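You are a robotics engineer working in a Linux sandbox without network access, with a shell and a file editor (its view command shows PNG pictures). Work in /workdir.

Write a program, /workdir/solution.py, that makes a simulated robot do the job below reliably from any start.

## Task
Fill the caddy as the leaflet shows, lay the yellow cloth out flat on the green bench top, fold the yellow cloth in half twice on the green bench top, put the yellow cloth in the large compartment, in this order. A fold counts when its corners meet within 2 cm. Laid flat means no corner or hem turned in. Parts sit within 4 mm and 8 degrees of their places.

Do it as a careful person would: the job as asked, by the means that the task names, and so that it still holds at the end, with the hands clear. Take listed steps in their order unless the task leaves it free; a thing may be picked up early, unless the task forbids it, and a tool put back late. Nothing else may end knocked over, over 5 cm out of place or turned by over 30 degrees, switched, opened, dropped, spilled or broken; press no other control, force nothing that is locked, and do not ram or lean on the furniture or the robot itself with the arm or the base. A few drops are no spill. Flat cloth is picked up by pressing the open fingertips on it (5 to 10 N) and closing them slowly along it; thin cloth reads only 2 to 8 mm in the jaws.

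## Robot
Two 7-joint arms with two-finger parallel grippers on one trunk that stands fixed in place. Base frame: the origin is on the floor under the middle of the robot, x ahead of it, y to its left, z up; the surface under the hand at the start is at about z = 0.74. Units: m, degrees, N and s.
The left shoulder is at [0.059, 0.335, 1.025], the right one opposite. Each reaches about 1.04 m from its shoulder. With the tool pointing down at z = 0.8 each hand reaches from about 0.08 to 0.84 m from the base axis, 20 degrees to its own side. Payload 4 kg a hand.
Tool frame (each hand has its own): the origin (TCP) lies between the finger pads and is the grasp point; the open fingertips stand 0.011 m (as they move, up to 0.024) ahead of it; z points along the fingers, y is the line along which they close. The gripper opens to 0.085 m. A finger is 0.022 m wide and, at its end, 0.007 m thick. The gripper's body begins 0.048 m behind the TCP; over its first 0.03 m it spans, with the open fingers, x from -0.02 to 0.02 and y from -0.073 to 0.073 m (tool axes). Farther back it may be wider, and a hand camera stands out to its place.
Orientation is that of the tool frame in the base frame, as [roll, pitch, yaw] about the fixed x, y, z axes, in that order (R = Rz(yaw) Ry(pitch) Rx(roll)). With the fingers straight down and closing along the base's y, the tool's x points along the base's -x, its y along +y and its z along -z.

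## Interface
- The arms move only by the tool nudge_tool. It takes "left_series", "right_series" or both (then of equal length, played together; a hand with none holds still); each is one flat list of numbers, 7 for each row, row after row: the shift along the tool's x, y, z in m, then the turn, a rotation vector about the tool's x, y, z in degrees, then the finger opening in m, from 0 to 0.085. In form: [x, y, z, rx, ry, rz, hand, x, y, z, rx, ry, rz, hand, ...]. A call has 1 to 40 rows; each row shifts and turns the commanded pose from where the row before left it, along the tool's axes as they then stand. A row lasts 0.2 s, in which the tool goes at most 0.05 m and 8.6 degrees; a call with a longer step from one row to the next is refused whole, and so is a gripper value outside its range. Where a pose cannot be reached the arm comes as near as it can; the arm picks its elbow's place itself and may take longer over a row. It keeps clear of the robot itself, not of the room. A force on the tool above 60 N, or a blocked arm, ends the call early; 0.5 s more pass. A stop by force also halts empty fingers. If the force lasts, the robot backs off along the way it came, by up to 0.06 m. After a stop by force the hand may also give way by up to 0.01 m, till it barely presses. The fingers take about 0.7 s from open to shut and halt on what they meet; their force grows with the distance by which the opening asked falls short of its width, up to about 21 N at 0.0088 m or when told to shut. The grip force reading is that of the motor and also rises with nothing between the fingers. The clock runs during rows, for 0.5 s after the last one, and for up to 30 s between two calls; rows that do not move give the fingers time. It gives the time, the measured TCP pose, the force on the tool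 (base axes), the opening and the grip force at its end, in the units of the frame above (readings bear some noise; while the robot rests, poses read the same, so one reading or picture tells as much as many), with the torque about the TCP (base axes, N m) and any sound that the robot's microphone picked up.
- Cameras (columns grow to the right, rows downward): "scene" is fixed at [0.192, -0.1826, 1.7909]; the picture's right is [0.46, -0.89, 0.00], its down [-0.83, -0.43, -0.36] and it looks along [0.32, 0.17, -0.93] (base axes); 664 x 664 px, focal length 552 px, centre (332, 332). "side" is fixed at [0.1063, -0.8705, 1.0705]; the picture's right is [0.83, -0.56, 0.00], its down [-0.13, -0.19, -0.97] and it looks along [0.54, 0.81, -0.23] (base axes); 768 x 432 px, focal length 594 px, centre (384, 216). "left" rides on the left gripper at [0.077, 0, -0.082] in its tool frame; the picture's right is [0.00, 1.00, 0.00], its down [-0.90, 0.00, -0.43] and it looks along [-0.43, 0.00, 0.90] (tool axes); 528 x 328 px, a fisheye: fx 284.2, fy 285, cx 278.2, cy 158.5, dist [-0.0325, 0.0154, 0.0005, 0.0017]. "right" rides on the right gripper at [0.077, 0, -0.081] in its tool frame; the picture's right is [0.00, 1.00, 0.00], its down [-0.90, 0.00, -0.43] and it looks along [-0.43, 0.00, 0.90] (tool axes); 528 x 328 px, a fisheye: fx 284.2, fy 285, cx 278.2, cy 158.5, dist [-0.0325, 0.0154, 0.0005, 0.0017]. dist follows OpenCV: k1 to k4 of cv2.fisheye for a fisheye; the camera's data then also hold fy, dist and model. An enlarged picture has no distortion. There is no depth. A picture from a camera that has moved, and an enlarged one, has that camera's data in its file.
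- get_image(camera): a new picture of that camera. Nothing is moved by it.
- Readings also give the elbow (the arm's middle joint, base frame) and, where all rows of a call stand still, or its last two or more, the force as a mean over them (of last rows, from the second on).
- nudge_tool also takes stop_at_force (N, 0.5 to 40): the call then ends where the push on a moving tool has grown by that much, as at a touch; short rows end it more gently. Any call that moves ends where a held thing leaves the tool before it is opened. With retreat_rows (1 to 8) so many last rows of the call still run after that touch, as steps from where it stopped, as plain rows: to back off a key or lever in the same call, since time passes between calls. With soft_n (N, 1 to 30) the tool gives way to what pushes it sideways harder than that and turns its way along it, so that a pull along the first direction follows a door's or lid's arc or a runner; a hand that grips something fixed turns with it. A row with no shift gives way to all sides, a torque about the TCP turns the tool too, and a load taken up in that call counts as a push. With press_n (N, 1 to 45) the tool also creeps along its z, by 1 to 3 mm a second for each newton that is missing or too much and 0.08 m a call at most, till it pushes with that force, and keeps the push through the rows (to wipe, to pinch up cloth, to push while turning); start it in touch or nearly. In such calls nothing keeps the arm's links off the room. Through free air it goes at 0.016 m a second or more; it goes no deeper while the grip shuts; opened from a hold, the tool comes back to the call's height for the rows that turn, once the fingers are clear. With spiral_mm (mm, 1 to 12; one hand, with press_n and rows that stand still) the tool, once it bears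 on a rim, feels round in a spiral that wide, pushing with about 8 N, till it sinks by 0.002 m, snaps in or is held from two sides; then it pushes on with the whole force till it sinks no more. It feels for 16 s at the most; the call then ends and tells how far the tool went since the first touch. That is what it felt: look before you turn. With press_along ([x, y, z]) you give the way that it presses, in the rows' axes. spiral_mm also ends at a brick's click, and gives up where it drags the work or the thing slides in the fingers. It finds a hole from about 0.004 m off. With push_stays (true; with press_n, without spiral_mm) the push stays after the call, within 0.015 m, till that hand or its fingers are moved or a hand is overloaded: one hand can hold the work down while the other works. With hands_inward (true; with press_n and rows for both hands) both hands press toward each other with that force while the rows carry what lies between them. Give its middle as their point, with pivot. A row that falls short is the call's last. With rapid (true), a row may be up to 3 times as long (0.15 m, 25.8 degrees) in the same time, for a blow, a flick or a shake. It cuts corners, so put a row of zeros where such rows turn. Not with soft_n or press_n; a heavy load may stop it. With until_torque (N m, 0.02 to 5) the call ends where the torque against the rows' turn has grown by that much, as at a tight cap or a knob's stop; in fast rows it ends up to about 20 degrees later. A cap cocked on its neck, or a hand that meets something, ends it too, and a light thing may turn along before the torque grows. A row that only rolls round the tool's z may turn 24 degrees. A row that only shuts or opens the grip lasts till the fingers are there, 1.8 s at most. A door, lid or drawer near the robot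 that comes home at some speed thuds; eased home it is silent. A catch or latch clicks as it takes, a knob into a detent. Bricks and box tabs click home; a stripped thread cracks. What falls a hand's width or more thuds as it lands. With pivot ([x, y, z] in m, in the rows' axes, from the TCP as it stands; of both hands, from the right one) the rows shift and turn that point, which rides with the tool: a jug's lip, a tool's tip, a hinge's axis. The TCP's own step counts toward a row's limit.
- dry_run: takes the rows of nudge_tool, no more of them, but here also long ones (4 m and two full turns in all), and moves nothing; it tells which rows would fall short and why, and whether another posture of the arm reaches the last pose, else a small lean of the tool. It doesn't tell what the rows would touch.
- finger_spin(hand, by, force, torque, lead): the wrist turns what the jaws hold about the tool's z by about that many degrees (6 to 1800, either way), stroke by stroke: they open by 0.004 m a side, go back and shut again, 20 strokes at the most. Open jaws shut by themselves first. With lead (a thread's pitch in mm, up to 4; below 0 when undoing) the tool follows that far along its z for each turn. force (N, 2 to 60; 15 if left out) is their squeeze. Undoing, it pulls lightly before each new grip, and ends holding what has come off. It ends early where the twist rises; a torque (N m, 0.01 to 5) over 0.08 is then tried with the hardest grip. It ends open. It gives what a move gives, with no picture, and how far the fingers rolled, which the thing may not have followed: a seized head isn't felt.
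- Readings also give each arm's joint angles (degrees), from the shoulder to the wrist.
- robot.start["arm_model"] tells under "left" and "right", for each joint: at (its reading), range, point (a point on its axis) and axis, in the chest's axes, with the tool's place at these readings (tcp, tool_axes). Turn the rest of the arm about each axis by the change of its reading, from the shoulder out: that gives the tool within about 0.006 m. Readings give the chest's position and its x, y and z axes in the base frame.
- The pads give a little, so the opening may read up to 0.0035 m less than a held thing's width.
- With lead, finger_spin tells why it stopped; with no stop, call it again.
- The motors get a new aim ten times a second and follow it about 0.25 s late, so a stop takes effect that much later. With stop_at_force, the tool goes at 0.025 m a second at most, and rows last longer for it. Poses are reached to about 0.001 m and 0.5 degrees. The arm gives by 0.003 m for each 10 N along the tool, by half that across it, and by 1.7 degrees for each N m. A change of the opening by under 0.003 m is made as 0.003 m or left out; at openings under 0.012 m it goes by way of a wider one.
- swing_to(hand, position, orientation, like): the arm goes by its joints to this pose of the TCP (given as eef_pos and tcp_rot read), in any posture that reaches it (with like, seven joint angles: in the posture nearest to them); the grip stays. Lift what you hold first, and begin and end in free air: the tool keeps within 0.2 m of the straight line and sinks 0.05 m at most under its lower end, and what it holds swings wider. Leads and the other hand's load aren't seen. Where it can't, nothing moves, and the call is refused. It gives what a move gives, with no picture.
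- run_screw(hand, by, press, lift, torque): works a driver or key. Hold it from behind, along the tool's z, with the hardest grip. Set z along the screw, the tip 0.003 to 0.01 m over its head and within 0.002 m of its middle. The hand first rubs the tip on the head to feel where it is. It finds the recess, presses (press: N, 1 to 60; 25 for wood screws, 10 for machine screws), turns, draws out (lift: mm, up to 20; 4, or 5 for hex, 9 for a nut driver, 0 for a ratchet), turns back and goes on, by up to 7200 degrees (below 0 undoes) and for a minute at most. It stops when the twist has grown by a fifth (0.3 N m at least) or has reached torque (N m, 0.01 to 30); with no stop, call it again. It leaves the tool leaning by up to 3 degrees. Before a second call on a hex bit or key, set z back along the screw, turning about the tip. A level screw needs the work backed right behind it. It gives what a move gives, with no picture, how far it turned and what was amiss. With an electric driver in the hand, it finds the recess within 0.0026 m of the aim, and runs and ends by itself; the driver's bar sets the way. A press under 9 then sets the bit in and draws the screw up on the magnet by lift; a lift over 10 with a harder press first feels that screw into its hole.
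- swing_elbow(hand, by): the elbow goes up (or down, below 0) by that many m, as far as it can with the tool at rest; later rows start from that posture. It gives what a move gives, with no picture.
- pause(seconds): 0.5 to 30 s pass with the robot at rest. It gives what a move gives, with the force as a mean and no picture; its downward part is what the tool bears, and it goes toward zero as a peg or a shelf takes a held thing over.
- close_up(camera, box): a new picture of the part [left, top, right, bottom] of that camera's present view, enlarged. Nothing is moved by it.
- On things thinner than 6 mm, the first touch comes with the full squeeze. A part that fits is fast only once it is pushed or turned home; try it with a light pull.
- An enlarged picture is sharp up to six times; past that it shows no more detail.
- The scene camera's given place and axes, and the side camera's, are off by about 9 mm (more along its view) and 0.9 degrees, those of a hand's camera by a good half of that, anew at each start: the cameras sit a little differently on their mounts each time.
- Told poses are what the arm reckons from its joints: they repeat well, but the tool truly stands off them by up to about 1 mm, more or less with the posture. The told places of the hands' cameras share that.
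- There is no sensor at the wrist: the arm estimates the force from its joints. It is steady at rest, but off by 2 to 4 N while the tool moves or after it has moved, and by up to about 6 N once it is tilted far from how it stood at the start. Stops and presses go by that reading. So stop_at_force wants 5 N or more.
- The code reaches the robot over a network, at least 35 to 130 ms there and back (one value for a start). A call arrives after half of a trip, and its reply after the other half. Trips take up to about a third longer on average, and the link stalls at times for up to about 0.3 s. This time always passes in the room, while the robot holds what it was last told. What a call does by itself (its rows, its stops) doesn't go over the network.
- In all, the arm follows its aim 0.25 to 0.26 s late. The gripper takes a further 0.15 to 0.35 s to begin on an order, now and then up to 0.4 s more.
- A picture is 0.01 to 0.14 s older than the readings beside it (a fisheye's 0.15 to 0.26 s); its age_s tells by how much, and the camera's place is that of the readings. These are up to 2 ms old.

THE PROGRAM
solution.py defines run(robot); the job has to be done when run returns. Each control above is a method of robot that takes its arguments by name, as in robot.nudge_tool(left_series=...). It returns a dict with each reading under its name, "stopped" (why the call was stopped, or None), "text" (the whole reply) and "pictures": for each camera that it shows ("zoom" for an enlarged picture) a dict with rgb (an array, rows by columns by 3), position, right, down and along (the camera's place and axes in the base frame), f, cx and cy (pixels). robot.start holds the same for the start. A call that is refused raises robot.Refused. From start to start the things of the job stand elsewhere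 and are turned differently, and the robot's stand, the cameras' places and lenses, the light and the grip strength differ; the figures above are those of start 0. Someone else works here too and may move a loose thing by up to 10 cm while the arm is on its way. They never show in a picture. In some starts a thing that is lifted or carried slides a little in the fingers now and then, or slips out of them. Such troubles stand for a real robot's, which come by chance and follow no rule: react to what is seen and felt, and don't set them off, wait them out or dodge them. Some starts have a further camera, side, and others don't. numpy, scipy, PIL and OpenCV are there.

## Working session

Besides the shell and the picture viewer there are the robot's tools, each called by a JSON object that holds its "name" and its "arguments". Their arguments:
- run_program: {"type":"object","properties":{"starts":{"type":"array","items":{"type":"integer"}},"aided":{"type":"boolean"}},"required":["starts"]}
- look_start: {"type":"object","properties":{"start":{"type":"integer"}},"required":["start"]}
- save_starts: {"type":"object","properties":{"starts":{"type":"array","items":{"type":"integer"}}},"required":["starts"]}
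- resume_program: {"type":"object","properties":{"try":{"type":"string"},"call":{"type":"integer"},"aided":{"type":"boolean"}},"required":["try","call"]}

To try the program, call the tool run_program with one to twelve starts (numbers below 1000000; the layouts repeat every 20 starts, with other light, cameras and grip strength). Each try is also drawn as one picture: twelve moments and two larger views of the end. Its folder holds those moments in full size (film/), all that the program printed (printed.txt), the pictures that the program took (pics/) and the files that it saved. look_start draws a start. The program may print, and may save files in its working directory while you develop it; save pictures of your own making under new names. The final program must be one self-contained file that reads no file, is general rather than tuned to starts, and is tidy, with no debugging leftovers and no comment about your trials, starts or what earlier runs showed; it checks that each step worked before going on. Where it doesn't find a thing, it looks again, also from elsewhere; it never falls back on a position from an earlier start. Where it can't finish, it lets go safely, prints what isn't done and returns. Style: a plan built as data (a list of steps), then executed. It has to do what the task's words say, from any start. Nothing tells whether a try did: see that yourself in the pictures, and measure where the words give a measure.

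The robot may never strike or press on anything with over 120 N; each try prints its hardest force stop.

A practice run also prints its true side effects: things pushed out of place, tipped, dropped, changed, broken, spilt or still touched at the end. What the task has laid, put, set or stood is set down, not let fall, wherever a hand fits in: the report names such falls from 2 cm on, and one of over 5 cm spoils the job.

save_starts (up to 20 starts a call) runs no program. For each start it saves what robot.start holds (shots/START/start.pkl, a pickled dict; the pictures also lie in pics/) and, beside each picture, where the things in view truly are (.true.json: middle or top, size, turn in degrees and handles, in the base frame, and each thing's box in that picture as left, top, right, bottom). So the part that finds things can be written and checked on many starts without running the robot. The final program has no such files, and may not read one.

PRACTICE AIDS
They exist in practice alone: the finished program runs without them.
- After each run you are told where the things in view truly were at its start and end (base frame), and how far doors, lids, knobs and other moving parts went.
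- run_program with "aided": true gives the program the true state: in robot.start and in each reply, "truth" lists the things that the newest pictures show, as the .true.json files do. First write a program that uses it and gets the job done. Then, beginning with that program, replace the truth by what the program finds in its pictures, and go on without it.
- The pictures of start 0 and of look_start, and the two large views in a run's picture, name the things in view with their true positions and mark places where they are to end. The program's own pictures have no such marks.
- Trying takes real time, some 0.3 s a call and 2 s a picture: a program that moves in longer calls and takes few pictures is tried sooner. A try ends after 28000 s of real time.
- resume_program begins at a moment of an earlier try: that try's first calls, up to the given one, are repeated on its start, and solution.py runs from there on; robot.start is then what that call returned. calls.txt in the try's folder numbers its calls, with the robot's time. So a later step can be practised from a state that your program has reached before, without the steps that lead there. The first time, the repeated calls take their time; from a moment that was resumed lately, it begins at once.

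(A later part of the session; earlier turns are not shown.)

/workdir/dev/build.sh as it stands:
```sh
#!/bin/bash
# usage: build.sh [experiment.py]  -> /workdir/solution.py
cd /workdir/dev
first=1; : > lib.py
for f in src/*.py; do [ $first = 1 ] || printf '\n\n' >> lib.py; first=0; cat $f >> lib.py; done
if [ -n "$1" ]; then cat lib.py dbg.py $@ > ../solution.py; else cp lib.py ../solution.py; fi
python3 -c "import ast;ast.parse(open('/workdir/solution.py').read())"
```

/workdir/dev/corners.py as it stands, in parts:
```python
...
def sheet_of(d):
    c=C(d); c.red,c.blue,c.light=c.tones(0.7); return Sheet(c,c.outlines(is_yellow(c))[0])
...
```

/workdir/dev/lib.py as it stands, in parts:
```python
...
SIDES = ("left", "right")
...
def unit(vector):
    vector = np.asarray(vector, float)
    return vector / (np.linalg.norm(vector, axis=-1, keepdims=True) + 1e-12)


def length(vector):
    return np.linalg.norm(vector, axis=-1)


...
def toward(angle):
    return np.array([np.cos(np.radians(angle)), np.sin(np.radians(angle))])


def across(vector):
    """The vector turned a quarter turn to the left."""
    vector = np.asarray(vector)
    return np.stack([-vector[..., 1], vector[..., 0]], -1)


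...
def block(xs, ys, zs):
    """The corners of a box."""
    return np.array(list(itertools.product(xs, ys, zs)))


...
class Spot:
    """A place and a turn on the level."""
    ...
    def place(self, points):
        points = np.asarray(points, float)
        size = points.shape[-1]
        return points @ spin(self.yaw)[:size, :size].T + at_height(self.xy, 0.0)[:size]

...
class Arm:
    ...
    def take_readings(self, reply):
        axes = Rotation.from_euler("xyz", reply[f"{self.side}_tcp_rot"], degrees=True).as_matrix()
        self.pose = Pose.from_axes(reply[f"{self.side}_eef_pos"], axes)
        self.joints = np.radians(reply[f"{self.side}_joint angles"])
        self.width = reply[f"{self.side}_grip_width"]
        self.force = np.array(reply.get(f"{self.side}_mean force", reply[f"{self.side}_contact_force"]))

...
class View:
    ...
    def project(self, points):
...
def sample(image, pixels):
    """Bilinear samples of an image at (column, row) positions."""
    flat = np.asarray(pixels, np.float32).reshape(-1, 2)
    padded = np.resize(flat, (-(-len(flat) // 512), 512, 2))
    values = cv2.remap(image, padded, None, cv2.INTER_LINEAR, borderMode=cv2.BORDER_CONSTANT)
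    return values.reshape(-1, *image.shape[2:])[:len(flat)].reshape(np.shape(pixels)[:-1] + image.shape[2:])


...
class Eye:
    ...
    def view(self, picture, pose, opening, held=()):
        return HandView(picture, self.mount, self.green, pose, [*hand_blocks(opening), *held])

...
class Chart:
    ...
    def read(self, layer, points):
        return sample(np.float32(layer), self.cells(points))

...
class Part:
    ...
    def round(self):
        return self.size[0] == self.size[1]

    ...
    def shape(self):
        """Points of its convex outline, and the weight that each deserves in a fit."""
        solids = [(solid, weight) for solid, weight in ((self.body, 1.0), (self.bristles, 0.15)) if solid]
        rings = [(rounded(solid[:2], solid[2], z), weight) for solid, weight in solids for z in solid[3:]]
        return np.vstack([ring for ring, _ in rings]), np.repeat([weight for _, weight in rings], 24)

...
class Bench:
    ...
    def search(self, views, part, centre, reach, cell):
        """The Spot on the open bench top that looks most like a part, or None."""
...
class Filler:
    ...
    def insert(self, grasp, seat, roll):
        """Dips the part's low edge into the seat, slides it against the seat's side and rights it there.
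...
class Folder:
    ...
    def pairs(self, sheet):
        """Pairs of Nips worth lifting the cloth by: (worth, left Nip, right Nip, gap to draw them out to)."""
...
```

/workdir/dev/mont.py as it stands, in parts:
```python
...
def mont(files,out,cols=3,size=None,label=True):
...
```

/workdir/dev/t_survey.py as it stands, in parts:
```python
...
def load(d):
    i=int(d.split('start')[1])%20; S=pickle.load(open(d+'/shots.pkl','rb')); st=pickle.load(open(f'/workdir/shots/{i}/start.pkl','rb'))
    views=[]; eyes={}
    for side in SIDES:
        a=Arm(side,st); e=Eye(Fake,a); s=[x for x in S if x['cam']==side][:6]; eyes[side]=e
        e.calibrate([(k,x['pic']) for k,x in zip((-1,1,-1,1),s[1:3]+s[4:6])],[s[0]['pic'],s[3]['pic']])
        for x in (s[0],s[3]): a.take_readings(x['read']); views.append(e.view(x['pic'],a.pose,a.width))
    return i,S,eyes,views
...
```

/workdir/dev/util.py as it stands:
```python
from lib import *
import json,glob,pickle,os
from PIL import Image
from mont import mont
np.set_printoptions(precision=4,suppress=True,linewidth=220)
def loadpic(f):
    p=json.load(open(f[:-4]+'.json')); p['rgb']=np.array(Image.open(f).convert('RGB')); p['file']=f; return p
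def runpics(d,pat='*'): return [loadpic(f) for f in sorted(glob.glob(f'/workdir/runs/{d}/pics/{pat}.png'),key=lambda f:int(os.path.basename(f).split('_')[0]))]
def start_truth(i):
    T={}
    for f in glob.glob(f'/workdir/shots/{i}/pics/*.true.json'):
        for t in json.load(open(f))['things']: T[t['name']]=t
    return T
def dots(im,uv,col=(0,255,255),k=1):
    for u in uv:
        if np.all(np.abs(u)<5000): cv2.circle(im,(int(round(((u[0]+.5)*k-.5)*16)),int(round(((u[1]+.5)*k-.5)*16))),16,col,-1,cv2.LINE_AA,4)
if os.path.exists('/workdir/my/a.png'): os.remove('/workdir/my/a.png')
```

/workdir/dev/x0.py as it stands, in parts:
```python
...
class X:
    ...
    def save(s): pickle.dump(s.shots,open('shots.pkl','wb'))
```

```bash
cd /workdir/dev; cat corners.py; ./build.sh empty.py; cat > t_pairs.py <<'E'
from corners import *
R=[];n=0
for fn in sorted(glob.glob('cache/sh_*')):
    for d in pickle.load(open(fn,'rb')):
        if d['folded']: continue
        try: sh=sheet_of(d)
        except IndexError: continue
        if sh.cover>0.95: continue
        n+=1
        for one,other in itertools.permutations([c for c in sh.corners if c.trust>0.02],2):
            chord=one.tip-other.tip; body=unit(-across(chord))
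            if (sh.line.mean(0)-one.tip)@body<=0 or length(chord)<0.12 or length(chord)>0.32: continue
            square=min(one.inward@unit(body-unit(chord)),other.inward@unit(body+unit(chord)))
            ea,eb=(length(d['c'][:,:2]-k.tip) for k in (one,other))
            true=ea.min()<0.012 and eb.min()<0.012
            adj=true and (ea.argmin()-eb.argmin())%2==1
            back=[(k.tip-d['move'][2])@toward(d['move'][3]) if d['move'] and d['kind']=='pair' else np.nan for k in (one,other)]
            R.append((n,one.trust,other.trust,length(chord),square,sh.cover,true,adj,*back))
np.save('cache/pairs.npy',np.array(R,float))
E
time python3 t_pairs.py
```

```text
from util import *
import lib,glob,pickle
from lib import *
class C:
    def __init__(s,d):
        s.corner,s.cell,s.seen=d['corner'],d['cell'],d['seen']; s.tint=np.float32(d['tint'])
    tones=Chart.tones; cells=Chart.cells; read=Chart.read; gaps=Chart.gaps; opened=Chart.opened; outlines=Chart.outlines; filled=Chart.filled
def sheet_of(d):
    c=C(d); c.red,c.blue,c.light=c.tones(0.7); return Sheet(c,c.outlines(is_yellow(c))[0])
def all_sheets(pat='*'):
    for d in sorted(glob.glob('/workdir/runs/'+pat)):
        try: S,M=pickle.load(open(d+'/sheets.pkl','rb'))
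        except Exception: continue
        for k,s in enumerate(S):
            if s['truth']:
                c=np.array(s['truth']['own_corners']); D=sorted(length(c[i]-c[j]) for i in range(4) for j in range(i))
                if D[1]>0.05: yield d.split('/')[-1],k,s,c
def patch(sh,c,half=0.05,n=100):
    g=np.linspace(-half,half,n); P=c.tip+c.inward*(0.02+g[:,None,None])+across(c.inward)*g[None,:,None]
    return np.uint8(np.clip(sh.chart.read(sh.chart.tint,P)*[55,90,65]*1.1,0,255))
if __name__=='__main__':
    T,F=[],[]; n=0; ok=0
    for run,k,s,c in all_sheets():
        sh=sheet_of(s); n+=1
        for co in sh.corners:
            e=length(c[:,:2]-co.tip).min()
            if co.trust>0.3 and sh.cover<0.93: (T if e<0.008 else F if e>0.016 else []).append(patch(sh,co))
    print(n,len(T),len(F)); r=np.random.default_rng(0)
    ims=[T[i] for i in r.permutation(len(T))[:48]]+[F[i] for i in r.permutation(len(F))[:64]]
    cv2.imwrite('/workdir/my/a.png',cv2.resize(np.vstack([np.hstack(ims[i:i+16]) for i in range(0,112,16)]),None,fx=1.2,fy=1.2)[...,::-1])
real	0m11.121s
user	0m10.784s
sys	0m0.522s
```

```bash
cd /workdir/dev; python3 - <<'E'
import numpy as np
from scipy.optimize import minimize
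R=np.load('cache/pairs.npy'); n,t1,t2,L,sq,cov,true,adj,b1,b2=R.T; print(R.shape,len(set(n)),adj.sum(),true.sum())
y=adj>0
for lo,hi in ((.12,.16),(.16,.19),(.19,.22),(.22,.25),(.25,.275),(.275,.3),(.3,.32)):
    m=(L>=lo)&(L<hi); mm=m&(t1*t2>0.15); print(lo,m.sum(),y[m].mean().round(2),'| good trust',mm.sum(),y[mm].mean().round(2),true[mm].mean().round(2))
for lo,hi in ((-1,0),(0,.5),(.5,.8),(.8,.9),(.9,.95),(.95,.98),(.98,1.1)):
    m=(sq>=lo)&(sq<hi); mm=m&(t1*t2>0.15); print('sq',lo,m.sum(),y[m].mean().round(2),'| good trust',mm.sum(),y[mm].mean().round(2),true[mm].mean().round(2))
rear=np.nan_to_num(np.sign(b1-0.1))+np.nan_to_num(np.sign(b2-0.1))
for names,X in (('t',[np.log(t1*t2)]),('t,L',[np.log(t1*t2),np.maximum(L-0.3,0),np.minimum(L,.29)]),('t,L,sq',[np.log(t1*t2),np.maximum(L-0.3,0),np.minimum(L,.29),sq]),('t,L,sq,rear',[np.log(t1*t2),np.maximum(L-0.3,0),np.minimum(L,.29),sq,rear])):
    X=np.column_stack(X+[np.ones(len(y))]); s=X.std(0)+(X.std(0)==0)
    r=minimize(lambda w:np.mean(np.logaddexp(0,-(2*y-1)*(X/s@w)))+1e-4*w[:-1]@w[:-1],np.zeros(X.shape[1])); p=1/(1+np.exp(-X/s@r.x))
    best=[np.flatnonzero(n==k)[np.argmax(p[n==k])] for k in set(n)]
    print(names,(r.x/s).round(2),round(r.fun,3),[(a,int(((p[best]>a)&(p[best]<=b)).sum()),y[best][(p[best]>a)&(p[best]<=b)].mean().round(2)) for a,b in ((0,.1),(.1,.2),(.2,.35),(.35,.5),(.5,.7),(.7,1))])
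E
```

```text
(1454, 10) 221 169.0 204.0
0.12 301 0.08 | good trust 75 0.27 0.27
0.16 212 0.11 | good trust 53 0.4 0.42
0.19 256 0.16 | good trust 83 0.43 0.47
0.22 239 0.07 | good trust 96 0.1 0.2
0.25 151 0.11 | good trust 46 0.22 0.33
0.275 233 0.21 | good trust 97 0.44 0.45
0.3 62 0.0 | good trust 19 0.0 0.32
sq -1 39 0.0 | good trust 15 0.0 0.0
sq 0 203 0.04 | good trust 41 0.15 0.22
sq 0.5 361 0.06 | good trust 102 0.17 0.29
sq 0.8 269 0.16 | good trust 94 0.39 0.41
sq 0.9 173 0.1 | good trust 36 0.42 0.42
sq 0.95 176 0.09 | good trust 42 0.21 0.33
sq 0.98 233 0.27 | good trust 139 0.4 0.42
t [1.49 0.77] 0.249 [(0, 52, np.float64(0.17)), (0.1, 29, np.float64(0.28)), (0.2, 31, np.float64(0.23)), (0.35, 61, np.float64(0.67)), (0.5, 48, np.float64(0.75)), (0.7, 0, np.float64(nan))]
t,L [ 1.4900e+00 -6.6387e+02  2.5500e+00  2.7000e-01] 0.243 [(0, 52, np.float64(0.13)), (0.1, 29, np.float64(0.31)), (0.2, 27, np.float64(0.33)), (0.35, 63, np.float64(0.65)), (0.5, 50, np.float64(0.76)), (0.7, 0, np.float64(nan))]
t,L,sq [   1.49 -618.67    1.      1.57   -0.69] 0.238 [(0, 48, np.float64(0.12)), (0.1, 31, np.float64(0.32)), (0.2, 33, np.float64(0.3)), (0.35, 39, np.float64(0.38)), (0.5, 70, np.float64(0.77)), (0.7, 0, np.float64(nan))]
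t,L,sq,rear [ 1.4800e+00 -5.9379e+02  2.2000e-01  1.4400e+00  4.3000e-01 -4.8000e-01] 0.233 [(0, 49, np.float64(0.12)), (0.1, 25, np.float64(0.32)), (0.2, 34, np.float64(0.29)), (0.35, 41, np.float64(0.54)), (0.5, 62, np.float64(0.81)), (0.7, 10, np.float64(0.7))]<stdin>:14: RuntimeWarning: Mean of empty slice.
numpy/_core/_methods.py:144: RuntimeWarning: invalid value encountered in scalar divide
  ret = ret.dtype.type(ret / rcount)
```

```bash
cd /workdir/runs; ls 080_start52; cat 080_start52/printed.txt | head -30; grep -h -B3 -A2 LOST 0[4-9]*/log.txt | cut -c1-330 | head -150
```

```text
calls.txt
film
film.png
log.txt
pics
printed.txt
sheets.pkl
shots.pkl
solution.py
cream brush: it slipped out of the fingers
black brush: it is not where it was
black brush: it slipped out of the fingers
black brush: it is not where it was
black brush: it is not where it was
black brush: it is not where it was
black brush: it is not where it was
black brush: the fingers did not get hold of it
black brush: it is not where it was
black brush: the fingers did not get hold of it
Stopped: the black brush does not get into its place. Not done: put the black brush in its place; put the dauber in its place; put the red tin in its place; lay the cloth out flat; fold the cloth in half; fold the cloth in half again; put the cloth in the large compartment; take the hands clear
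[116] pre black brush 0.97 [0.4 0.4] ([-1.7, 0.4], -0.2)
[124] picked black brush right 0 0.0308 0.92 [0.7 0.2] ([-1.9, -0.3], -0.2)
[126]   ! 75 nudge_tool stopped in row 12 (right hand): the held thing left the tool; the commanded pose is now the measured one {}
[126] LOST 0.0
[126]  right pos [ 0.4415 -0.1523  0.8457] h 119.0 err [0. 0. 0.] F [-1.6  2.1  0.7] w 0.0 q [ 54.  37.  47. 107. -36.  54. -50.]
[126] {'name': 'black shoe brush', 'centre': [0.466, -0.06, 0.757], 'size': [0.12, 0.035, 0.038], 'yaw': 148.0, 'tilt': 95, 'foot_top_z': [0.738, 0.776]}
--
[38] pre divider 1.0 [0.7 0. ] ([-0.8, 0.8], 0.4)
[46] picked divider right 0 0.008 1.0 [-0.1 -0.1] ([-0.8, 0.3], 0.3)
[47]   ! 31 nudge_tool stopped in row 5 (right hand): the held thing left the tool; the commanded pose is now the measured one {}
[47] LOST 0.0
[47]  right pos [0.5024 0.2247 0.8652] h 89.1 err [0. 0. 0.] F [1.2 0.4 0.1] w 0.0 q [  54.   69.   20.   21.  -19.   91. -138.]
[47] {'name': 'divider', 'centre': [0.501, 0.284, 0.758], 'size': [0.214, 0.008, 0.036], 'yaw': -91.0, 'tilt': 0, 'foot_top_z': [0.74, 0.776]}
--
[148] pre black brush 0.95 [-0.7  0.5] ([0.0, 0.4], -0.1)
[156] picked black brush right 0 0.0309 0.88 [-0.   0.1] ([-0.6, 0.4], -0.1)
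[157]   ! 83 nudge_tool stopped in row 4 (right hand): the held thing left the tool; the commanded pose is now the measured one {}
[157] LOST 0.0
[157]  right pos [ 0.3731 -0.0695  0.8452] h 163.1 err [0. 0. 0.] F [0.2 1.3 0.4] w 0.0 q [ 51.  29.  16. 111. -12.  41. -45.]
[157] {'name': 'black shoe brush', 'centre': [0.362, -0.042, 0.759], 'size': [0.12, 0.035, 0.038], 'yaw': -12.0, 'tilt': 0, 'foot_top_z': [0.74, 0.778]}
--
[77] pre cream brush 0.91 [-0.6 -0.2] ([-0.8, -0.1], -0.1)
[84] picked cream brush right 0 0.0312 0.97 [-0.1  0.2] ([-0.7, -0.5], -0.2)
[87]   ! 53 nudge_tool stopped in row 10 (right hand): the held thing left the tool; the commanded pose is now the measured one {}
[87] LOST 0.0
[87]  right pos [ 0.6789 -0.1334  0.8463] h -176.5 err [0. 0. 0.] F [ 1.9  0.8 -1.8] w 0.0 q [ 13.  55.  -7.  56.   2.  67. -14.]
[87] {'name': 'cream shoe brush', 'centre': [0.636, -0.029, 0.757], 'size': [0.12, 0.035, 0.038], 'yaw': 162.0, 'tilt': 95, 'foot_top_z': [0.738, 0.776]}
--
[49] pre divider 0.96 [-2.3  0. ] ([-1.0, 0.1], 0.5)
[57] picked divider right 0 0.008 0.86 [-1.8 -0.1] ([-1.8, 0.2], 0.5)
[59]   ! 31 nudge_tool stopped in row 7 (right hand): the held thing left the tool; the commanded pose is now the measured one {}
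[59] LOST 0.0
[59]  right pos [0.4399 0.1182 0.8346] h -89.5 err [0. 0. 0.] F [0.1 1.8 3.2] w 0.0 q [ 37.  51. -26.  73.  25.  61.  24.]
[59] {'name': 'divider', 'centre': [0.426, 0.149, 0.758], 'size': [0.214, 0.008, 0.036], 'yaw': -89.0, 'tilt': 0, 'foot_top_z': [0.74, 0.776]}
--
[96] pre divider 1.0 [-0.  -0.2] ([0.6, -0.2], 0.1)
[104] picked divider right 0 0.008 1.0 [-0.5  0.3] ([0.9, 0.3], 0.2)
[106]   ! 56 nudge_tool stopped in row 7 (right hand): the held thing left the tool; the commanded pose is now the measured one {}
[106] LOST 0.0
[106]  right pos [0.4504 0.0796 0.8359] h -88.4 err [0. 0. 0.] F [-0.3  3.6  1.4] w 0.0 q [ 36.  47. -21.  79.  20.  56.  30.]
[106] {'name': 'divider', 'centre': [0.439, 0.105, 0.758], 'size': [0.214, 0.008, 0.036], 'yaw': -89.0, 'tilt': 0, 'foot_top_z': [0.74, 0.776]}
--
[118] pre black brush 0.99 [-0.6  0.5] ([-0.5, -0.6], -0.2)
[126] picked black brush right 0 0.0308 0.99 [-0.3  0. ] ([-0.8, -0.5], -0.4)
[128]   ! 77 nudge_tool stopped in row 8 (right hand): the held thing left the tool; the commanded pose is now the measured one {}
[128] LOST 0.0
[128]  right pos [0.4817 0.2085 0.8745] h -76.6 err [0. 0. 0.] F [ 0.1  1.4 -0.6] w 0.0 q [ 44.  65. -31.  34.  28.  85.  42.]
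[128] {'name': 'black shoe brush', 'centre': [0.472, 0.231, 0.759], 'size': [0.12, 0.035, 0.038], 'yaw': -77.0, 'tilt': 0, 'foot_top_z': [0.74, 0.778]}
--
[213] pre dauber 0.92 [-0.2 -0.1] ([-0.1, -0.2], 0)
[221] picked dauber left 0 0.0315 0.91 [0.1 0.2] ([-0.3, -0.7], 0)
[225]   ! 126 nudge_tool stopped in row 17 (left hand): the held thing left the tool; the commanded pose is now the measured one {}
[225] LOST 0.0
[225]  left pos [0.5143 0.1417 0.8714] h 131.1 err [0. 0. 0.] F [ 0.5  0.6 -0.7] w 0.0 q [  9.  37. -21.  92.  15.  54.  14.]
[225] {'name': 'round dauber', 'centre': [0.595, 0.168, 0.758], 'size': [0.036, 0.036, 0.036], 'yaw': 107.0, 'tilt': 180, 'foot_top_z': [0.74, 0.776]}
--
[83] pre cream brush 0.83 [-0.5 -0.3] ([0.8, 0.2], -0.3)
[90] picked cream brush right 0 0.0309 0.93 [-1.4 -0. ] ([0.7, -0.3], -0.2)
[92]   ! 54 nudge_tool stopped in row 6 (right hand): the held thing left the tool; the commanded pose is now the measured one {}
[92] LOST 0.0
[92]  right pos [0.5458 0.037  0.872 ] h -49.5 err [0. 0. 0.] F [-0.3  0.8 -2.2] w 0.0 q [ 21.  55. -38.  62.  32.  73.  75.]
[92] {'name': 'cream shoe brush', 'centre': [0.594, 0.079, 0.758], 'size': [0.12, 0.035, 0.038], 'yaw': 131.0, 'tilt': 98, 'foot_top_z': [0.738, 0.779]}
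--
[260] pre dauber 0.97 [-0.2  0.1] ([-0.2, -0.4], 0)
[267] picked dauber right 0 0.0317 0.91 [-0.2  0.1] ([-0.7, 0.0], 0)
[271]   ! 144 nudge_tool stopped in row 16 (right hand): the held thing left the tool; the commanded pose is now the measured one {}
[271] LOST 0.0
[271]  right pos [ 0.4889 -0.2095  0.8417] h -122.4 err [0. 0. 0.] F [0.9 1.5 1. ] w 0.0 q [ -9.  38. -37. 103.  29.  48.  16.]
[271] {'name': 'round dauber', 'centre': [0.5, -0.159, 0.764], 'size': [0.036, 0.036, 0.036], 'yaw': 112.0, 'tilt': 0, 'foot_top_z': [0.746, 0.782]}
--
[42] pre divider 1.0 [-0.3  0.4] ([-0.3, -0.1], 0.4)
[50] picked divider right 0 0.0079 1.0 [0.2 0.3] ([-0.6, -0.3], 0.5)
[52]   ! 31 nudge_tool stopped in row 5 (right hand): the held thing left the tool; the commanded pose is now the measured one {}
[52] LOST 0.0
[52]  right pos [0.4997 0.2305 0.8491] h 89.3 err [0. 0. 0.] F [ 0.9 -0.8  0.4] w 0.0 q [  55.   71.   18.   20.  -17.   90. -139.]
[52] {'name': 'divider', 'centre': [0.499, 0.288, 0.758], 'size': [0.214, 0.008, 0.036], 'yaw': -91.0, 'tilt': 0, 'foot_top_z': [0.74, 0.776]}
--
[290] pre black brush 0.98 [-0.7  0.3] ([-0.2, 0.2], 0.4)
[298] picked black brush right 0 0.0308 0.92 [-1.3 -0.1] ([0.2, -0.2], 0.0)
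[300]   ! 157 nudge_tool stopped in row 5 (right hand): the held thing left the tool; the commanded pose is now the measured one {}
[300] LOST 0.0
[300]  right pos [0.4376 0.1151 0.8427] h -112.8 err [0. 0. 0.] F [-0.1 -0.9 -0.5] w 0.0 q [ 32.  53. -37.  72.  32.  65.  -4.]
[300] {'name': 'black shoe brush', 'centre': [0.421, 0.094, 0.759], 'size': [0.12, 0.035, 0.038], 'yaw': 67.0, 'tilt': 0, 'foot_top_z': [0.74, 0.778]}
--
[180] pre dauber 0.94 [ 0.  -0.3] ([0.6, -1.6], 0)
[188] picked dauber right 0 0.032 0.93 [-0.1  0.1] ([-0.3, -1.1], 0)
[195]   ! 100 nudge_tool stopped in row 28 (right hand): the held thing left the tool; the commanded pose is now the measured one {'heard': 'thud'}
[195] LOST 0.0
[195]  right pos [ 0.5315 -0.2673  0.8697] h -174.4 err [0. 0. 0.] F [0.3 1.3 1.1] w 0.0 q [15. 33. 12. 96. -8. 52.  6.]
[195] {'name': 'round dauber', 'centre': [0.521, -0.184, 0.757], 'size': [0.036, 0.036, 0.036], 'yaw': 2.0, 'tilt': 93, 'foot_top_z': [0.738, 0.776]}
--
[92] pre cream brush 0.99 [ 1.  -0.1] ([-1.2, 0.1], -0.2)
[100] picked cream brush left 0 0.0308 0.9 [ 1.6 -0.1] ([-1.9, -0.0], -0.1)
[103]   ! 55 nudge_tool stopped in row 7 (left hand): the held thing left the tool; the commanded pose is now the measured one {}
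[103] LOST 0.0
[103]  left pos [0.524  0.3172 0.8741] h 162.3 err [0. 0. 0.] F [-0.7  1.  -0.7] w 0.0 q [ 6. 32.  6. 98. -4. 51. 20.]
[103] {'name': 'cream shoe brush', 'centre': [0.526, 0.324, 0.759], 'size': [0.12, 0.035, 0.038], 'yaw': -16.0, 'tilt': 0, 'foot_top_z': [0.74, 0.778]}
--
[198] foot 7.4 left 1.9 [-1.63  0.14  7.77] [-1.1, 0.6, -3.0, 6]
[207] SEATED black brush rise 2.6 [-2.4  1.6] 5 5 caddy ([0.2, -0.6], -0.52)
[222]   ! 117 nudge_tool stopped in row 25 (right hand): the held thing left the tool; the commanded pose is now the measured one {}
[222] LOST 0.0
[222]  right pos [0.468  0.0744 0.845 ] h -108.4 err [0. 0. 0.] F [0.5 0.  1.1] w 0.0 q [ 35.  47. -18.  75.  16.  59.  15.]
[222] {'name': 'black shoe brush', 'centre': [0.484, 0.014, 0.759], 'size': [0.12, 0.035, 0.038], 'yaw': 76.0, 'tilt': 0, 'foot_top_z': [0.74, 0.778]}
--
[288] foot 7.7 left 2.3 [-0.83  1.39  7.83] [-0.9, 0.3, -2.7, 6]
[297] SEATED black brush rise 2.6 [-2.7  0.6] 5 5 caddy ([-0.3, 0.5], -0.43)
[306]   ! 161 nudge_tool stopped in row 4 (right hand): the held thing left the tool; the commanded pose is now the measured one {}
[306] LOST 0.0
[306]  right pos [ 0.7719 -0.3047  0.8447] h -76.8 err [0. 0. 0.] F [ 0.8 -0.4  0.5] w 0.0 q [ -3.  67. -18.  31.  17.  80.  96.]
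[306] {'name': 'black shoe brush', 'centre': [0.8, -0.344, 0.771], 'size': [0.12, 0.035, 0.038], 'yaw': 106.0, 'tilt': 6, 'foot_top_z': [0.746, 0.795]}
--
[54] pre divider 1.0 [-0.  -0.1] ([0.0, 0.2], 0.4)
[62] picked divider right 0 0.008 1.0 [ 0. -0.] ([-0.1, 0.1], 0.5)
[68]   ! 31 nudge_tool stopped in row 26 (right hand): the held thing left the tool; the commanded pose is now the measured one {}
[68] LOST 0.0
[68]  right pos [ 0.635  -0.1258  0.8351] h 174.3 err [0. 0. 0.] F [-0.5 -1.3 -1.1] w 0.0 q [ 24.  52.  10.  65.  -9.  64. -20.]
[68] {'name': 'divider', 'centre': [0.581, -0.089, 0.764], 'size': [0.214, 0.008, 0.036], 'yaw': -22.0, 'tilt': 86, 'foot_top_z': [0.746, 0.783]}
--
[89] pre cream brush 0.98 [-0.3  0.1] ([0.4, 0.2], 0.1)
[97] picked cream brush right 0 0.031 0.93 [-0.1 -0.4] ([1.0, 0.0], -0.2)
[100]   ! 54 nudge_tool stopped in row 8 (right hand): the held thing left the tool; the commanded pose is now the measured one {}
[100] LOST 0.0
[100]  right pos [ 0.6114 -0.0116  0.8444] h -148.3 err [0. 0. 0.] F [-0.3  0.4 -2.5] w 0.0 q [ 25.  55. -12.  56.  11.  69.  -4.]
[100] {'name': 'cream shoe brush', 'centre': [0.59, 0.026, 0.759], 'size': [0.12, 0.035, 0.038], 'yaw': -140.0, 'tilt': 0, 'foot_top_z': [0.74, 0.778]}
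--
[227] pre black brush 0.98 [0.1 0.1] ([0.7, 0.0], 0.2)
[234] picked black brush right 0 0.031 0.94 [-0.4 -0.4] ([0.5, 0.2], 0.3)
[236]   ! 127 nudge_tool stopped in row 7 (right hand): the held thing left the tool; the commanded pose is now the measured one {}
[236] LOST 0.0
[236]  right pos [0.5942 0.0244 0.845 ] h -144.7 err [0. 0. 0.] F [-0.3  0.6 -0.8] w 0.0 q [ 24.  58. -26.  54.  23.  72. -10.]
[236] {'name': 'black shoe brush', 'centre': [0.523, 0.103, 0.757], 'size': [0.12, 0.035, 0.038], 'yaw': -137.0, 'tilt': 95, 'foot_top_z': [0.738, 0.776]}
--
[91] pre cream brush 0.98 [-0.2  0.1] ([0.5, 0.4], -0.1)
[99] picked cream brush left 0 0.0307 0.95 [-0.1 -0.3] ([0.2, 0.7], 0.0)
[101]   ! 54 nudge_tool stopped in row 7 (left hand): the held thing left the tool; the commanded pose is now the measured one {}
[101] LOST 0.0
[101]  left pos [0.5471 0.0358 0.8451] h 117.6 err [0. 0. 0.] F [ 0.9 -0.4 -1.2] w 0.0 q [ 18.  49. -26.  75.  22.  61.  16.]
[101] {'name': 'cream shoe brush', 'centre': [0.577, 0.084, 0.759], 'size': [0.12, 0.035, 0.038], 'yaw': 124.0, 'tilt': 0, 'foot_top_z': [0.74, 0.778]}
```

```bash
cd /workdir/dev; cat util.py t_survey.py mont.py; python3 - <<'E'
import pickle,glob
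for r,c in (('047_start22',76),('047_start32',54),('065_start43',55),('065_start40',127),('065_start51',101),('080_start52',127),('065_start48',145),('066_start50',162),('080_start47',31)):
    S=pickle.load(open(f'/workdir/runs/{r}/shots.pkl','rb'))
    print(r,[(s['n'],s['cam'][0],s['pic']['rgb'].shape[0]) for s in S if s['n']>=c][:14])
E
```

```text
from lib import *
import json,glob,pickle,os
from PIL import Image
from mont import mont
np.set_printoptions(precision=4,suppress=True,linewidth=220)
def loadpic(f):
    p=json.load(open(f[:-4]+'.json')); p['rgb']=np.array(Image.open(f).convert('RGB')); p['file']=f; return p
def runpics(d,pat='*'): return [loadpic(f) for f in sorted(glob.glob(f'/workdir/runs/{d}/pics/{pat}.png'),key=lambda f:int(os.path.basename(f).split('_')[0]))]
def start_truth(i):
    T={}
    for f in glob.glob(f'/workdir/shots/{i}/pics/*.true.json'):
        for t in json.load(open(f))['things']: T[t['name']]=t
    return T
def dots(im,uv,col=(0,255,255),k=1):
    for u in uv:
        if np.all(np.abs(u)<5000): cv2.circle(im,(int(round(((u[0]+.5)*k-.5)*16)),int(round(((u[1]+.5)*k-.5)*16))),16,col,-1,cv2.LINE_AA,4)
if os.path.exists('/workdir/my/a.png'): os.remove('/workdir/my/a.png')
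from util import *
class Fake: robot=None
def load(d):
    i=int(d.split('start')[1])%20; S=pickle.load(open(d+'/shots.pkl','rb')); st=pickle.load(open(f'/workdir/shots/{i}/start.pkl','rb'))
    views=[]; eyes={}
    for side in SIDES:
        a=Arm(side,st); e=Eye(Fake,a); s=[x for x in S if x['cam']==side][:6]; eyes[side]=e
        e.calibrate([(k,x['pic']) for k,x in zip((-1,1,-1,1),s[1:3]+s[4:6])],[s[0]['pic'],s[3]['pic']])
        for x in (s[0],s[3]): a.take_readings(x['read']); views.append(e.view(x['pic'],a.pose,a.width))
    return i,S,eyes,views
def rgb(c): return (np.clip(c.tint*[80,110,90],0,255)*c.seen[...,None]).astype(np.uint8).transpose(1,0,2)[::-1,::-1].copy()
if __name__=='__main__':
  ims=[]
  for d in sorted(glob.glob('/workdir/runs/035*')):
    i,S,eyes,views=load(d); print(i,[(e.mount*[1e3,1e3,1e3,57,57,57]).round(1) for e in eyes.values()])
    pickle.dump((i,views),open(f'/tmp/sv{i}.pkl','wb'))
    ims.append(rgb(Chart(views,BENCH,[0.62,0],np.array([0.5,0.85]),0.002)))
  v=views[0]; im=v.rgb.copy(); im[v.clear==0,2]=150; ims.append(im)
  mont(ims,'/workdir/my/a.png',2,800)
import sys
from PIL import Image, ImageDraw
def mont(files,out,cols=3,size=None,label=True):
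    ims=[Image.open(f).convert('RGB') if isinstance(f,str) else Image.fromarray(f) for f in files]
    if size: ims=[im.resize((int(im.width*size/max(im.size)),int(im.height*size/max(im.size))),Image.LANCZOS) for im in ims]
    w=max(i.width for i in ims);h=max(i.height for i in ims)
    M=Image.new('RGB',(w*min(cols,len(ims)),h*((len(ims)+cols-1)//cols)))
    for k,im in enumerate(ims):
        if label: ImageDraw.Draw(im).text((3,3),files[k].split('/')[-1][:-4] if isinstance(files[k],str) else str(k),fill=(255,0,255))
        M.paste(im,(k%cols*w,k//cols*h))
    M.save(out)
if __name__=='__main__':
    mont(sys.argv[4:],sys.argv[1],int(sys.argv[2]),int(sys.argv[3]) or None)
047_start22 [(76, 's', 664), (81, 'l', 328), (83, 'l', 328), (86, 'r', 328), (88, 'r', 328), (90, 'r', 528), (92, 'r', 528), (102, 'r', 528), (104, 'r', 528), (106, 'r', 528), (108, 'r', 528), (110, 'r', 528), (112, 'r', 528), (114, 'r', 528)]
047_start32 [(54, 's', 664), (59, 'l', 328), (61, 'l', 328), (64, 'r', 328), (66, 'r', 328), (68, 'r', 528), (70, 'r', 528), (80, 'r', 528), (82, 'r', 528), (92, 'r', 528), (94, 'r', 528), (104, 'r', 528), (106, 'r', 528), (116, 'r', 528)]
065_start43 [(55, 's', 664), (60, 'l', 328), (62, 'l', 328), (65, 'r', 328), (67, 'r', 328), (69, 'r', 528), (71, 'r', 528), (81, 'r', 528), (83, 'r', 528), (93, 'r', 528), (95, 'r', 528), (97, 'r', 528), (107, 'r', 528), (109, 'r', 528)]
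065_start40 [(127, 's', 664), (131, 'l', 328), (133, 'l', 328), (136, 'r', 328), (138, 'r', 328)]
065_start51 [(101, 's', 664), (106, 'l', 328), (108, 'l', 328), (111, 'r', 328), (113, 'r', 328), (115, 'r', 528), (117, 'r', 528), (119, 'r', 528)]
080_start52 [(128, 's', 664), (133, 'l', 328), (135, 'l', 328), (138, 'r', 328), (140, 'r', 328), (142, 'r', 528), (144, 'r', 528), (146, 'r', 528), (148, 'r', 528), (150, 'r', 528), (152, 'r', 528), (154, 'r', 528), (156, 'r', 528), (158, 'r', 528)]
065_start48 [(145, 's', 664), (150, 'l', 328), (152, 'l', 328), (155, 'r', 328), (157, 'r', 328), (160, 'l', 328), (162, 'l', 328), (165, 'r', 328), (167, 'r', 328)]
066_start50 [(162, 's', 664), (167, 'l', 328), (169, 'l', 328), (172, 'r', 328), (174, 'r', 328), (176, 'r', 528), (179, 'l', 328), (181, 'l', 328), (184, 'r', 328), (186, 'r', 328), (188, 'r', 528), (191, 'l', 328), (193, 'l', 328), (196, 'r', 328)]
080_start47 [(32, 's', 664), (37, 'l', 328), (39, 'l', 328), (42, 'r', 328), (44, 'r', 328), (47, 'l', 328), (49, 'l', 328), (52, 'r', 328), (54, 'r', 328), (56, 'r', 528), (59, 'l', 328), (61, 'l', 328), (64, 'r', 328), (66, 'r', 328)]
```

```bash
cd /workdir/dev; python3 - <<'E'
import pickle,glob
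from mont import mont
ims=[]
for r,ns in (('047_start22',(90,92)),('047_start32',(70,)),('065_start43',(69,71)),('065_start51',(115,119)),('080_start52',(144,)),('065_start40',(131,136)),('065_start48',(155,157)),('066_start50',(172,176)),('080_start47',(42,44))):
    S=pickle.load(open(f'/workdir/runs/{r}/shots.pkl','rb'))
    ims+=[s['pic']['rgb'] for s in S if s['n'] in ns]
mont(ims,'/workdir/my/a.png',4,480)
E
```

```text
(no output)
```

View /workdir/my/a.png

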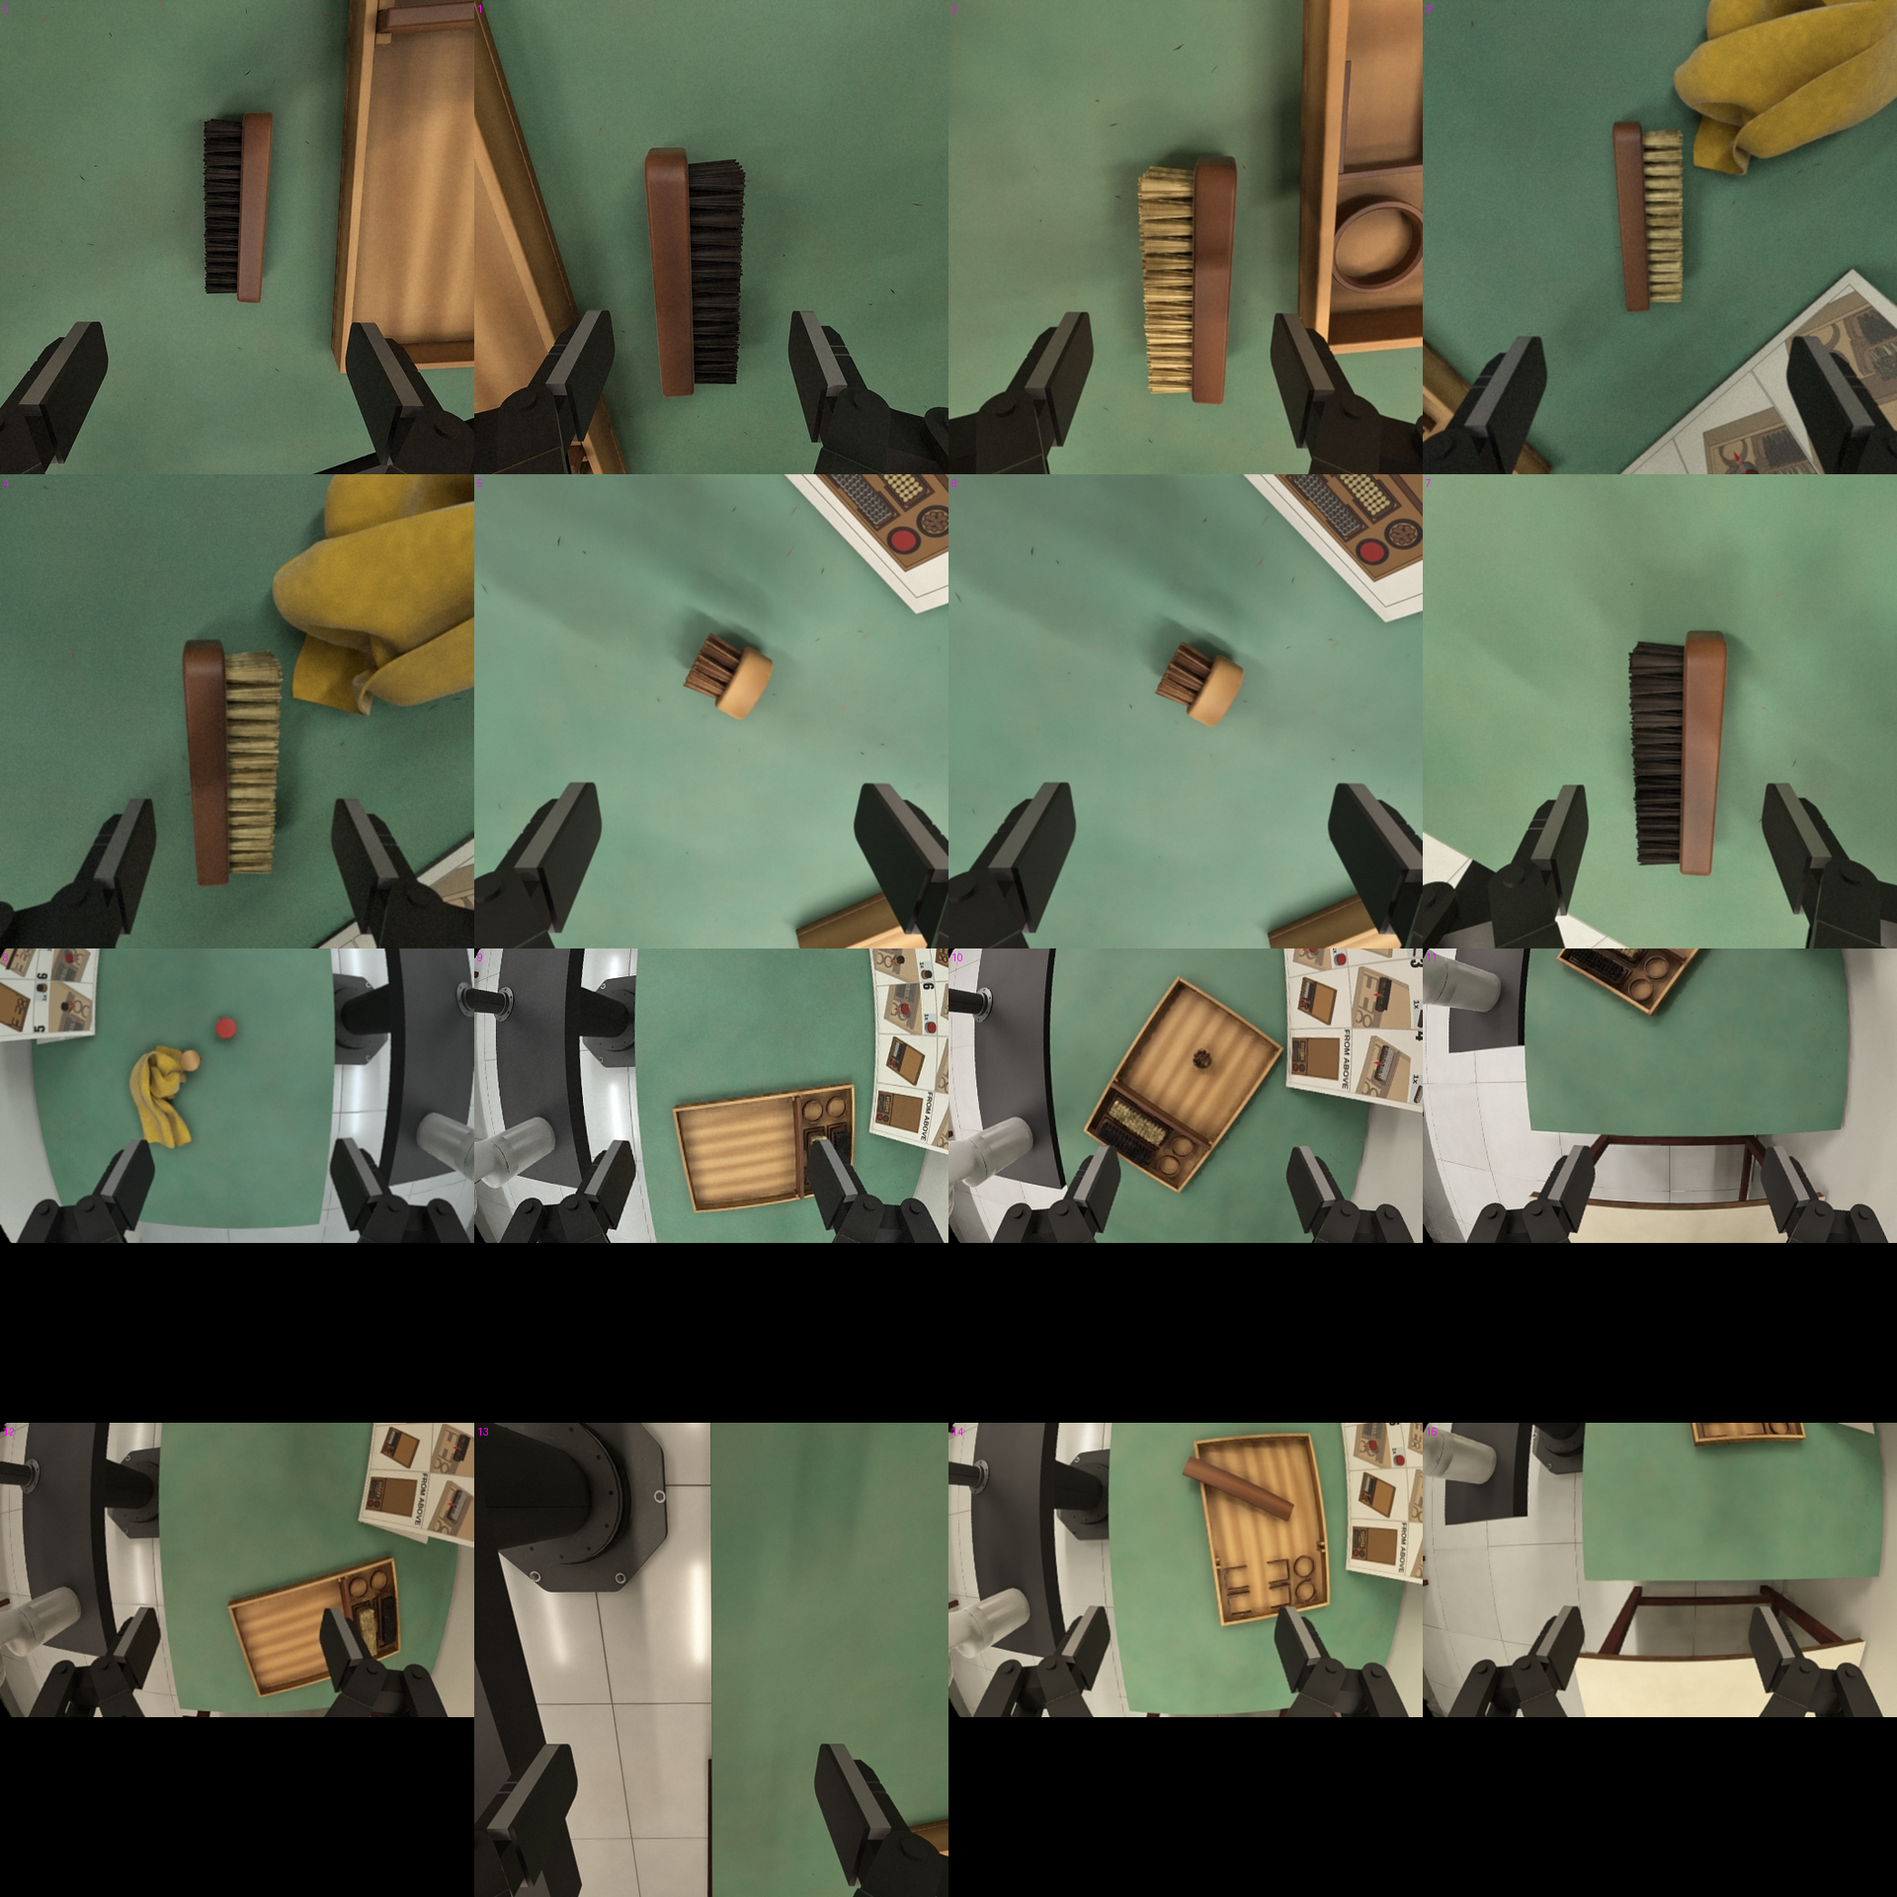

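```bash
cd /workdir/dev; cat > t_lie.py <<'E'
from t_survey import *
def views_of(r,ns):
    i,S,eyes,views=load('/workdir/runs/'+r)
    for s in S:
        if s['n'] in ns and s['cam'] in SIDES:
            e=eyes[s['cam']]; e.arm.take_readings(s['read']); yield s,e.view(s['pic'],e.arm.pose,e.arm.width)
def tone(v,P):
    t=np.log(sample(cv2.GaussianBlur(v.tint,(0,0),1.5),v.project(P)).reshape(-1,3).mean(0)); return np.array([t[0]-t[1],t[2]-t[1],t[1]]).round(2)
if __name__=='__main__':
  for r,ns,name in (('047_start22',(90,92),'black shoe'),('047_start32',(68,70),'black shoe'),('047_start32',(68,70),'cream shoe'),('065_start43',(69,71),'cream shoe'),('065_start51',(115,119),'dauber'),('080_start52',(142,144),'black shoe'),('065_start40',(131,),'dauber'),('080_start47',(42,),'divider')):
    for s,v in views_of(r,ns):
        t=[t for t in s['truth'] if name in t['name']]
        if not t: continue
        t=t[0]; sp=Spot(np.array(t['centre'][:2]),t['yaw']); L=t['size'][0]; z=t['foot_top_z'][1]-0.003
        print(r,name,t['tilt'],[tone(v,sp.place(block(np.linspace(-.2,.2,9)*L,[y],[z]))).tolist() for y in (-0.012,-0.008,0.008,0.012)])
E
python3 t_lie.py; python3 - <<'E'
import sys; sys.path.insert(0,'/workdir/dev')
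import pickle,numpy as np
from mont import mont
import re
ims=[]
for r in ('080_start41','080_start42','080_start45'):
    L=open(f'/workdir/runs/{r}/log.txt').read()
    S=pickle.load(open(f'/workdir/runs/{r}/shots.pkl','rb'))
    n=int(re.search(r'STEP put the red tin in its place (\d+)',L)[1])
    ims+=[s['pic']['rgb'] for s in S if s['n']>n][:3]
mont(ims,'/workdir/my/a.png',3,400)
E
```

```text
047_start22 black shoe 95 [[0.3400000035762787, 0.05000000074505806, -1.4299999475479126], [0.3499999940395355, 0.07000000029802322, -1.4199999570846558], [0.5, 0.05000000074505806, -0.2199999988079071], [0.5199999809265137, 0.019999999552965164, -0.20000000298023224]]
047_start22 black shoe 95 [[0.3400000035762787, 0.07000000029802322, -1.5299999713897705], [0.33000001311302185, 0.07999999821186066, -1.4800000190734863], [0.6499999761581421, -0.10000000149011612, -0.7400000095367432], [0.6499999761581421, -0.11999999731779099, -0.6700000166893005]]
047_start32 black shoe 0 [[nan, nan, -inf], [nan, nan, -inf], [nan, nan, -inf], [nan, nan, -inf]]
047_start32 black shoe 0 [[nan, nan, -inf], [nan, nan, -inf], [nan, nan, -inf], [nan, nan, -inf]]
047_start32 cream shoe 95 [[0.4000000059604645, -0.20999999344348907, -0.07000000029802322], [0.38999998569488525, -0.20000000298023224, -0.07000000029802322], [0.5600000023841858, -0.0, -0.4000000059604645], [0.5699999928474426, -0.029999999329447746, -0.36000001430511475]]
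047_start32 cream shoe 95 [[0.4000000059604645, -0.2199999988079071, -0.12999999523162842], [0.4000000059604645, -0.20999999344348907, -0.09000000357627869], [0.5799999833106995, -0.029999999329447746, -0.550000011920929], [0.5899999737739563, -0.05999999865889549, -0.5]]
065_start43 cream shoe 95 [[0.4000000059604645, -0.2199999988079071, -0.11999999731779099], [0.4000000059604645, -0.20999999344348907, -0.10999999940395355], [0.6399999856948853, -0.11999999731779099, -0.5899999737739563], [0.6399999856948853, -0.14000000059604645, -0.5299999713897705]]
065_start43 cream shoe 95 [[0.4099999964237213, -0.23999999463558197, -0.20999999344348907], [0.4099999964237213, -0.2199999988079071, -0.20000000298023224], [0.6600000262260437, -0.15000000596046448, -0.8299999833106995], [0.6600000262260437, -0.17000000178813934, -0.800000011920929]]
065_start51 dauber 93 [[0.49000000953674316, -0.20999999344348907, 0.11999999731779099], [0.46000000834465027, -0.20999999344348907, 0.20999999344348907], [0.5699999928474426, -0.20000000298023224, -0.550000011920929], [0.5699999928474426, -0.20000000298023224, -0.5799999833106995]]
065_start51 dauber 93 [[0.49000000953674316, -0.20999999344348907, 0.07000000029802322], [0.46000000834465027, -0.20999999344348907, 0.1599999964237213], [0.5600000023841858, -0.20000000298023224, -0.550000011920929], [0.5699999928474426, -0.20000000298023224, -0.6000000238418579]]
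080_start52 black shoe 95 [[0.3499999940395355, 0.05999999865889549, -1.4600000381469727], [0.3400000035762787, 0.07000000029802322, -1.4199999570846558], [0.5199999809265137, 0.019999999552965164, -0.4300000071525574], [0.5299999713897705, -0.0, -0.38999998569488525]]
080_start52 black shoe 95 [[0.3400000035762787, 0.07000000029802322, -1.4600000381469727], [0.33000001311302185, 0.07000000029802322, -1.3899999856948853], [0.4699999988079071, 0.05999999865889549, -0.3100000023841858], [0.49000000953674316, 0.029999999329447746, -0.30000001192092896]]
065_start40 dauber 180 [[0.5600000023841858, -0.27000001072883606, -0.03999999910593033], [0.550000011920929, -0.25, 0.05000000074505806], [0.5199999809265137, -0.2199999988079071, 0.1599999964237213], [0.5299999713897705, -0.20999999344348907, 0.05000000074505806]]
080_start47 divider 86 [[0.6299999952316284, -0.11999999731779099, -0.5899999737739563], [0.6399999856948853, -0.14000000059604645, -0.5199999809265137], [0.6299999952316284, -0.14000000059604645, -0.5699999928474426], [0.6100000143051147, -0.15000000596046448, -0.5799999833106995]]/workdir/dev/t_lie.py:8: RuntimeWarning: divide by zero encountered in log
  t=np.log(sample(cv2.GaussianBlur(v.tint,(0,0),1.5),v.project(P)).reshape(-1,3).mean(0)); return np.array([t[0]-t[1],t[2]-t[1],t[1]]).round(2)
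/workdir/dev/t_lie.py:8: RuntimeWarning: invalid value encountered in scalar subtract
  t=np.log(sample(cv2.GaussianBlur(v.tint,(0,0),1.5),v.project(P)).reshape(-1,3).mean(0)); return np.array([t[0]-t[1],t[2]-t[1],t[1]]).round(2)
```

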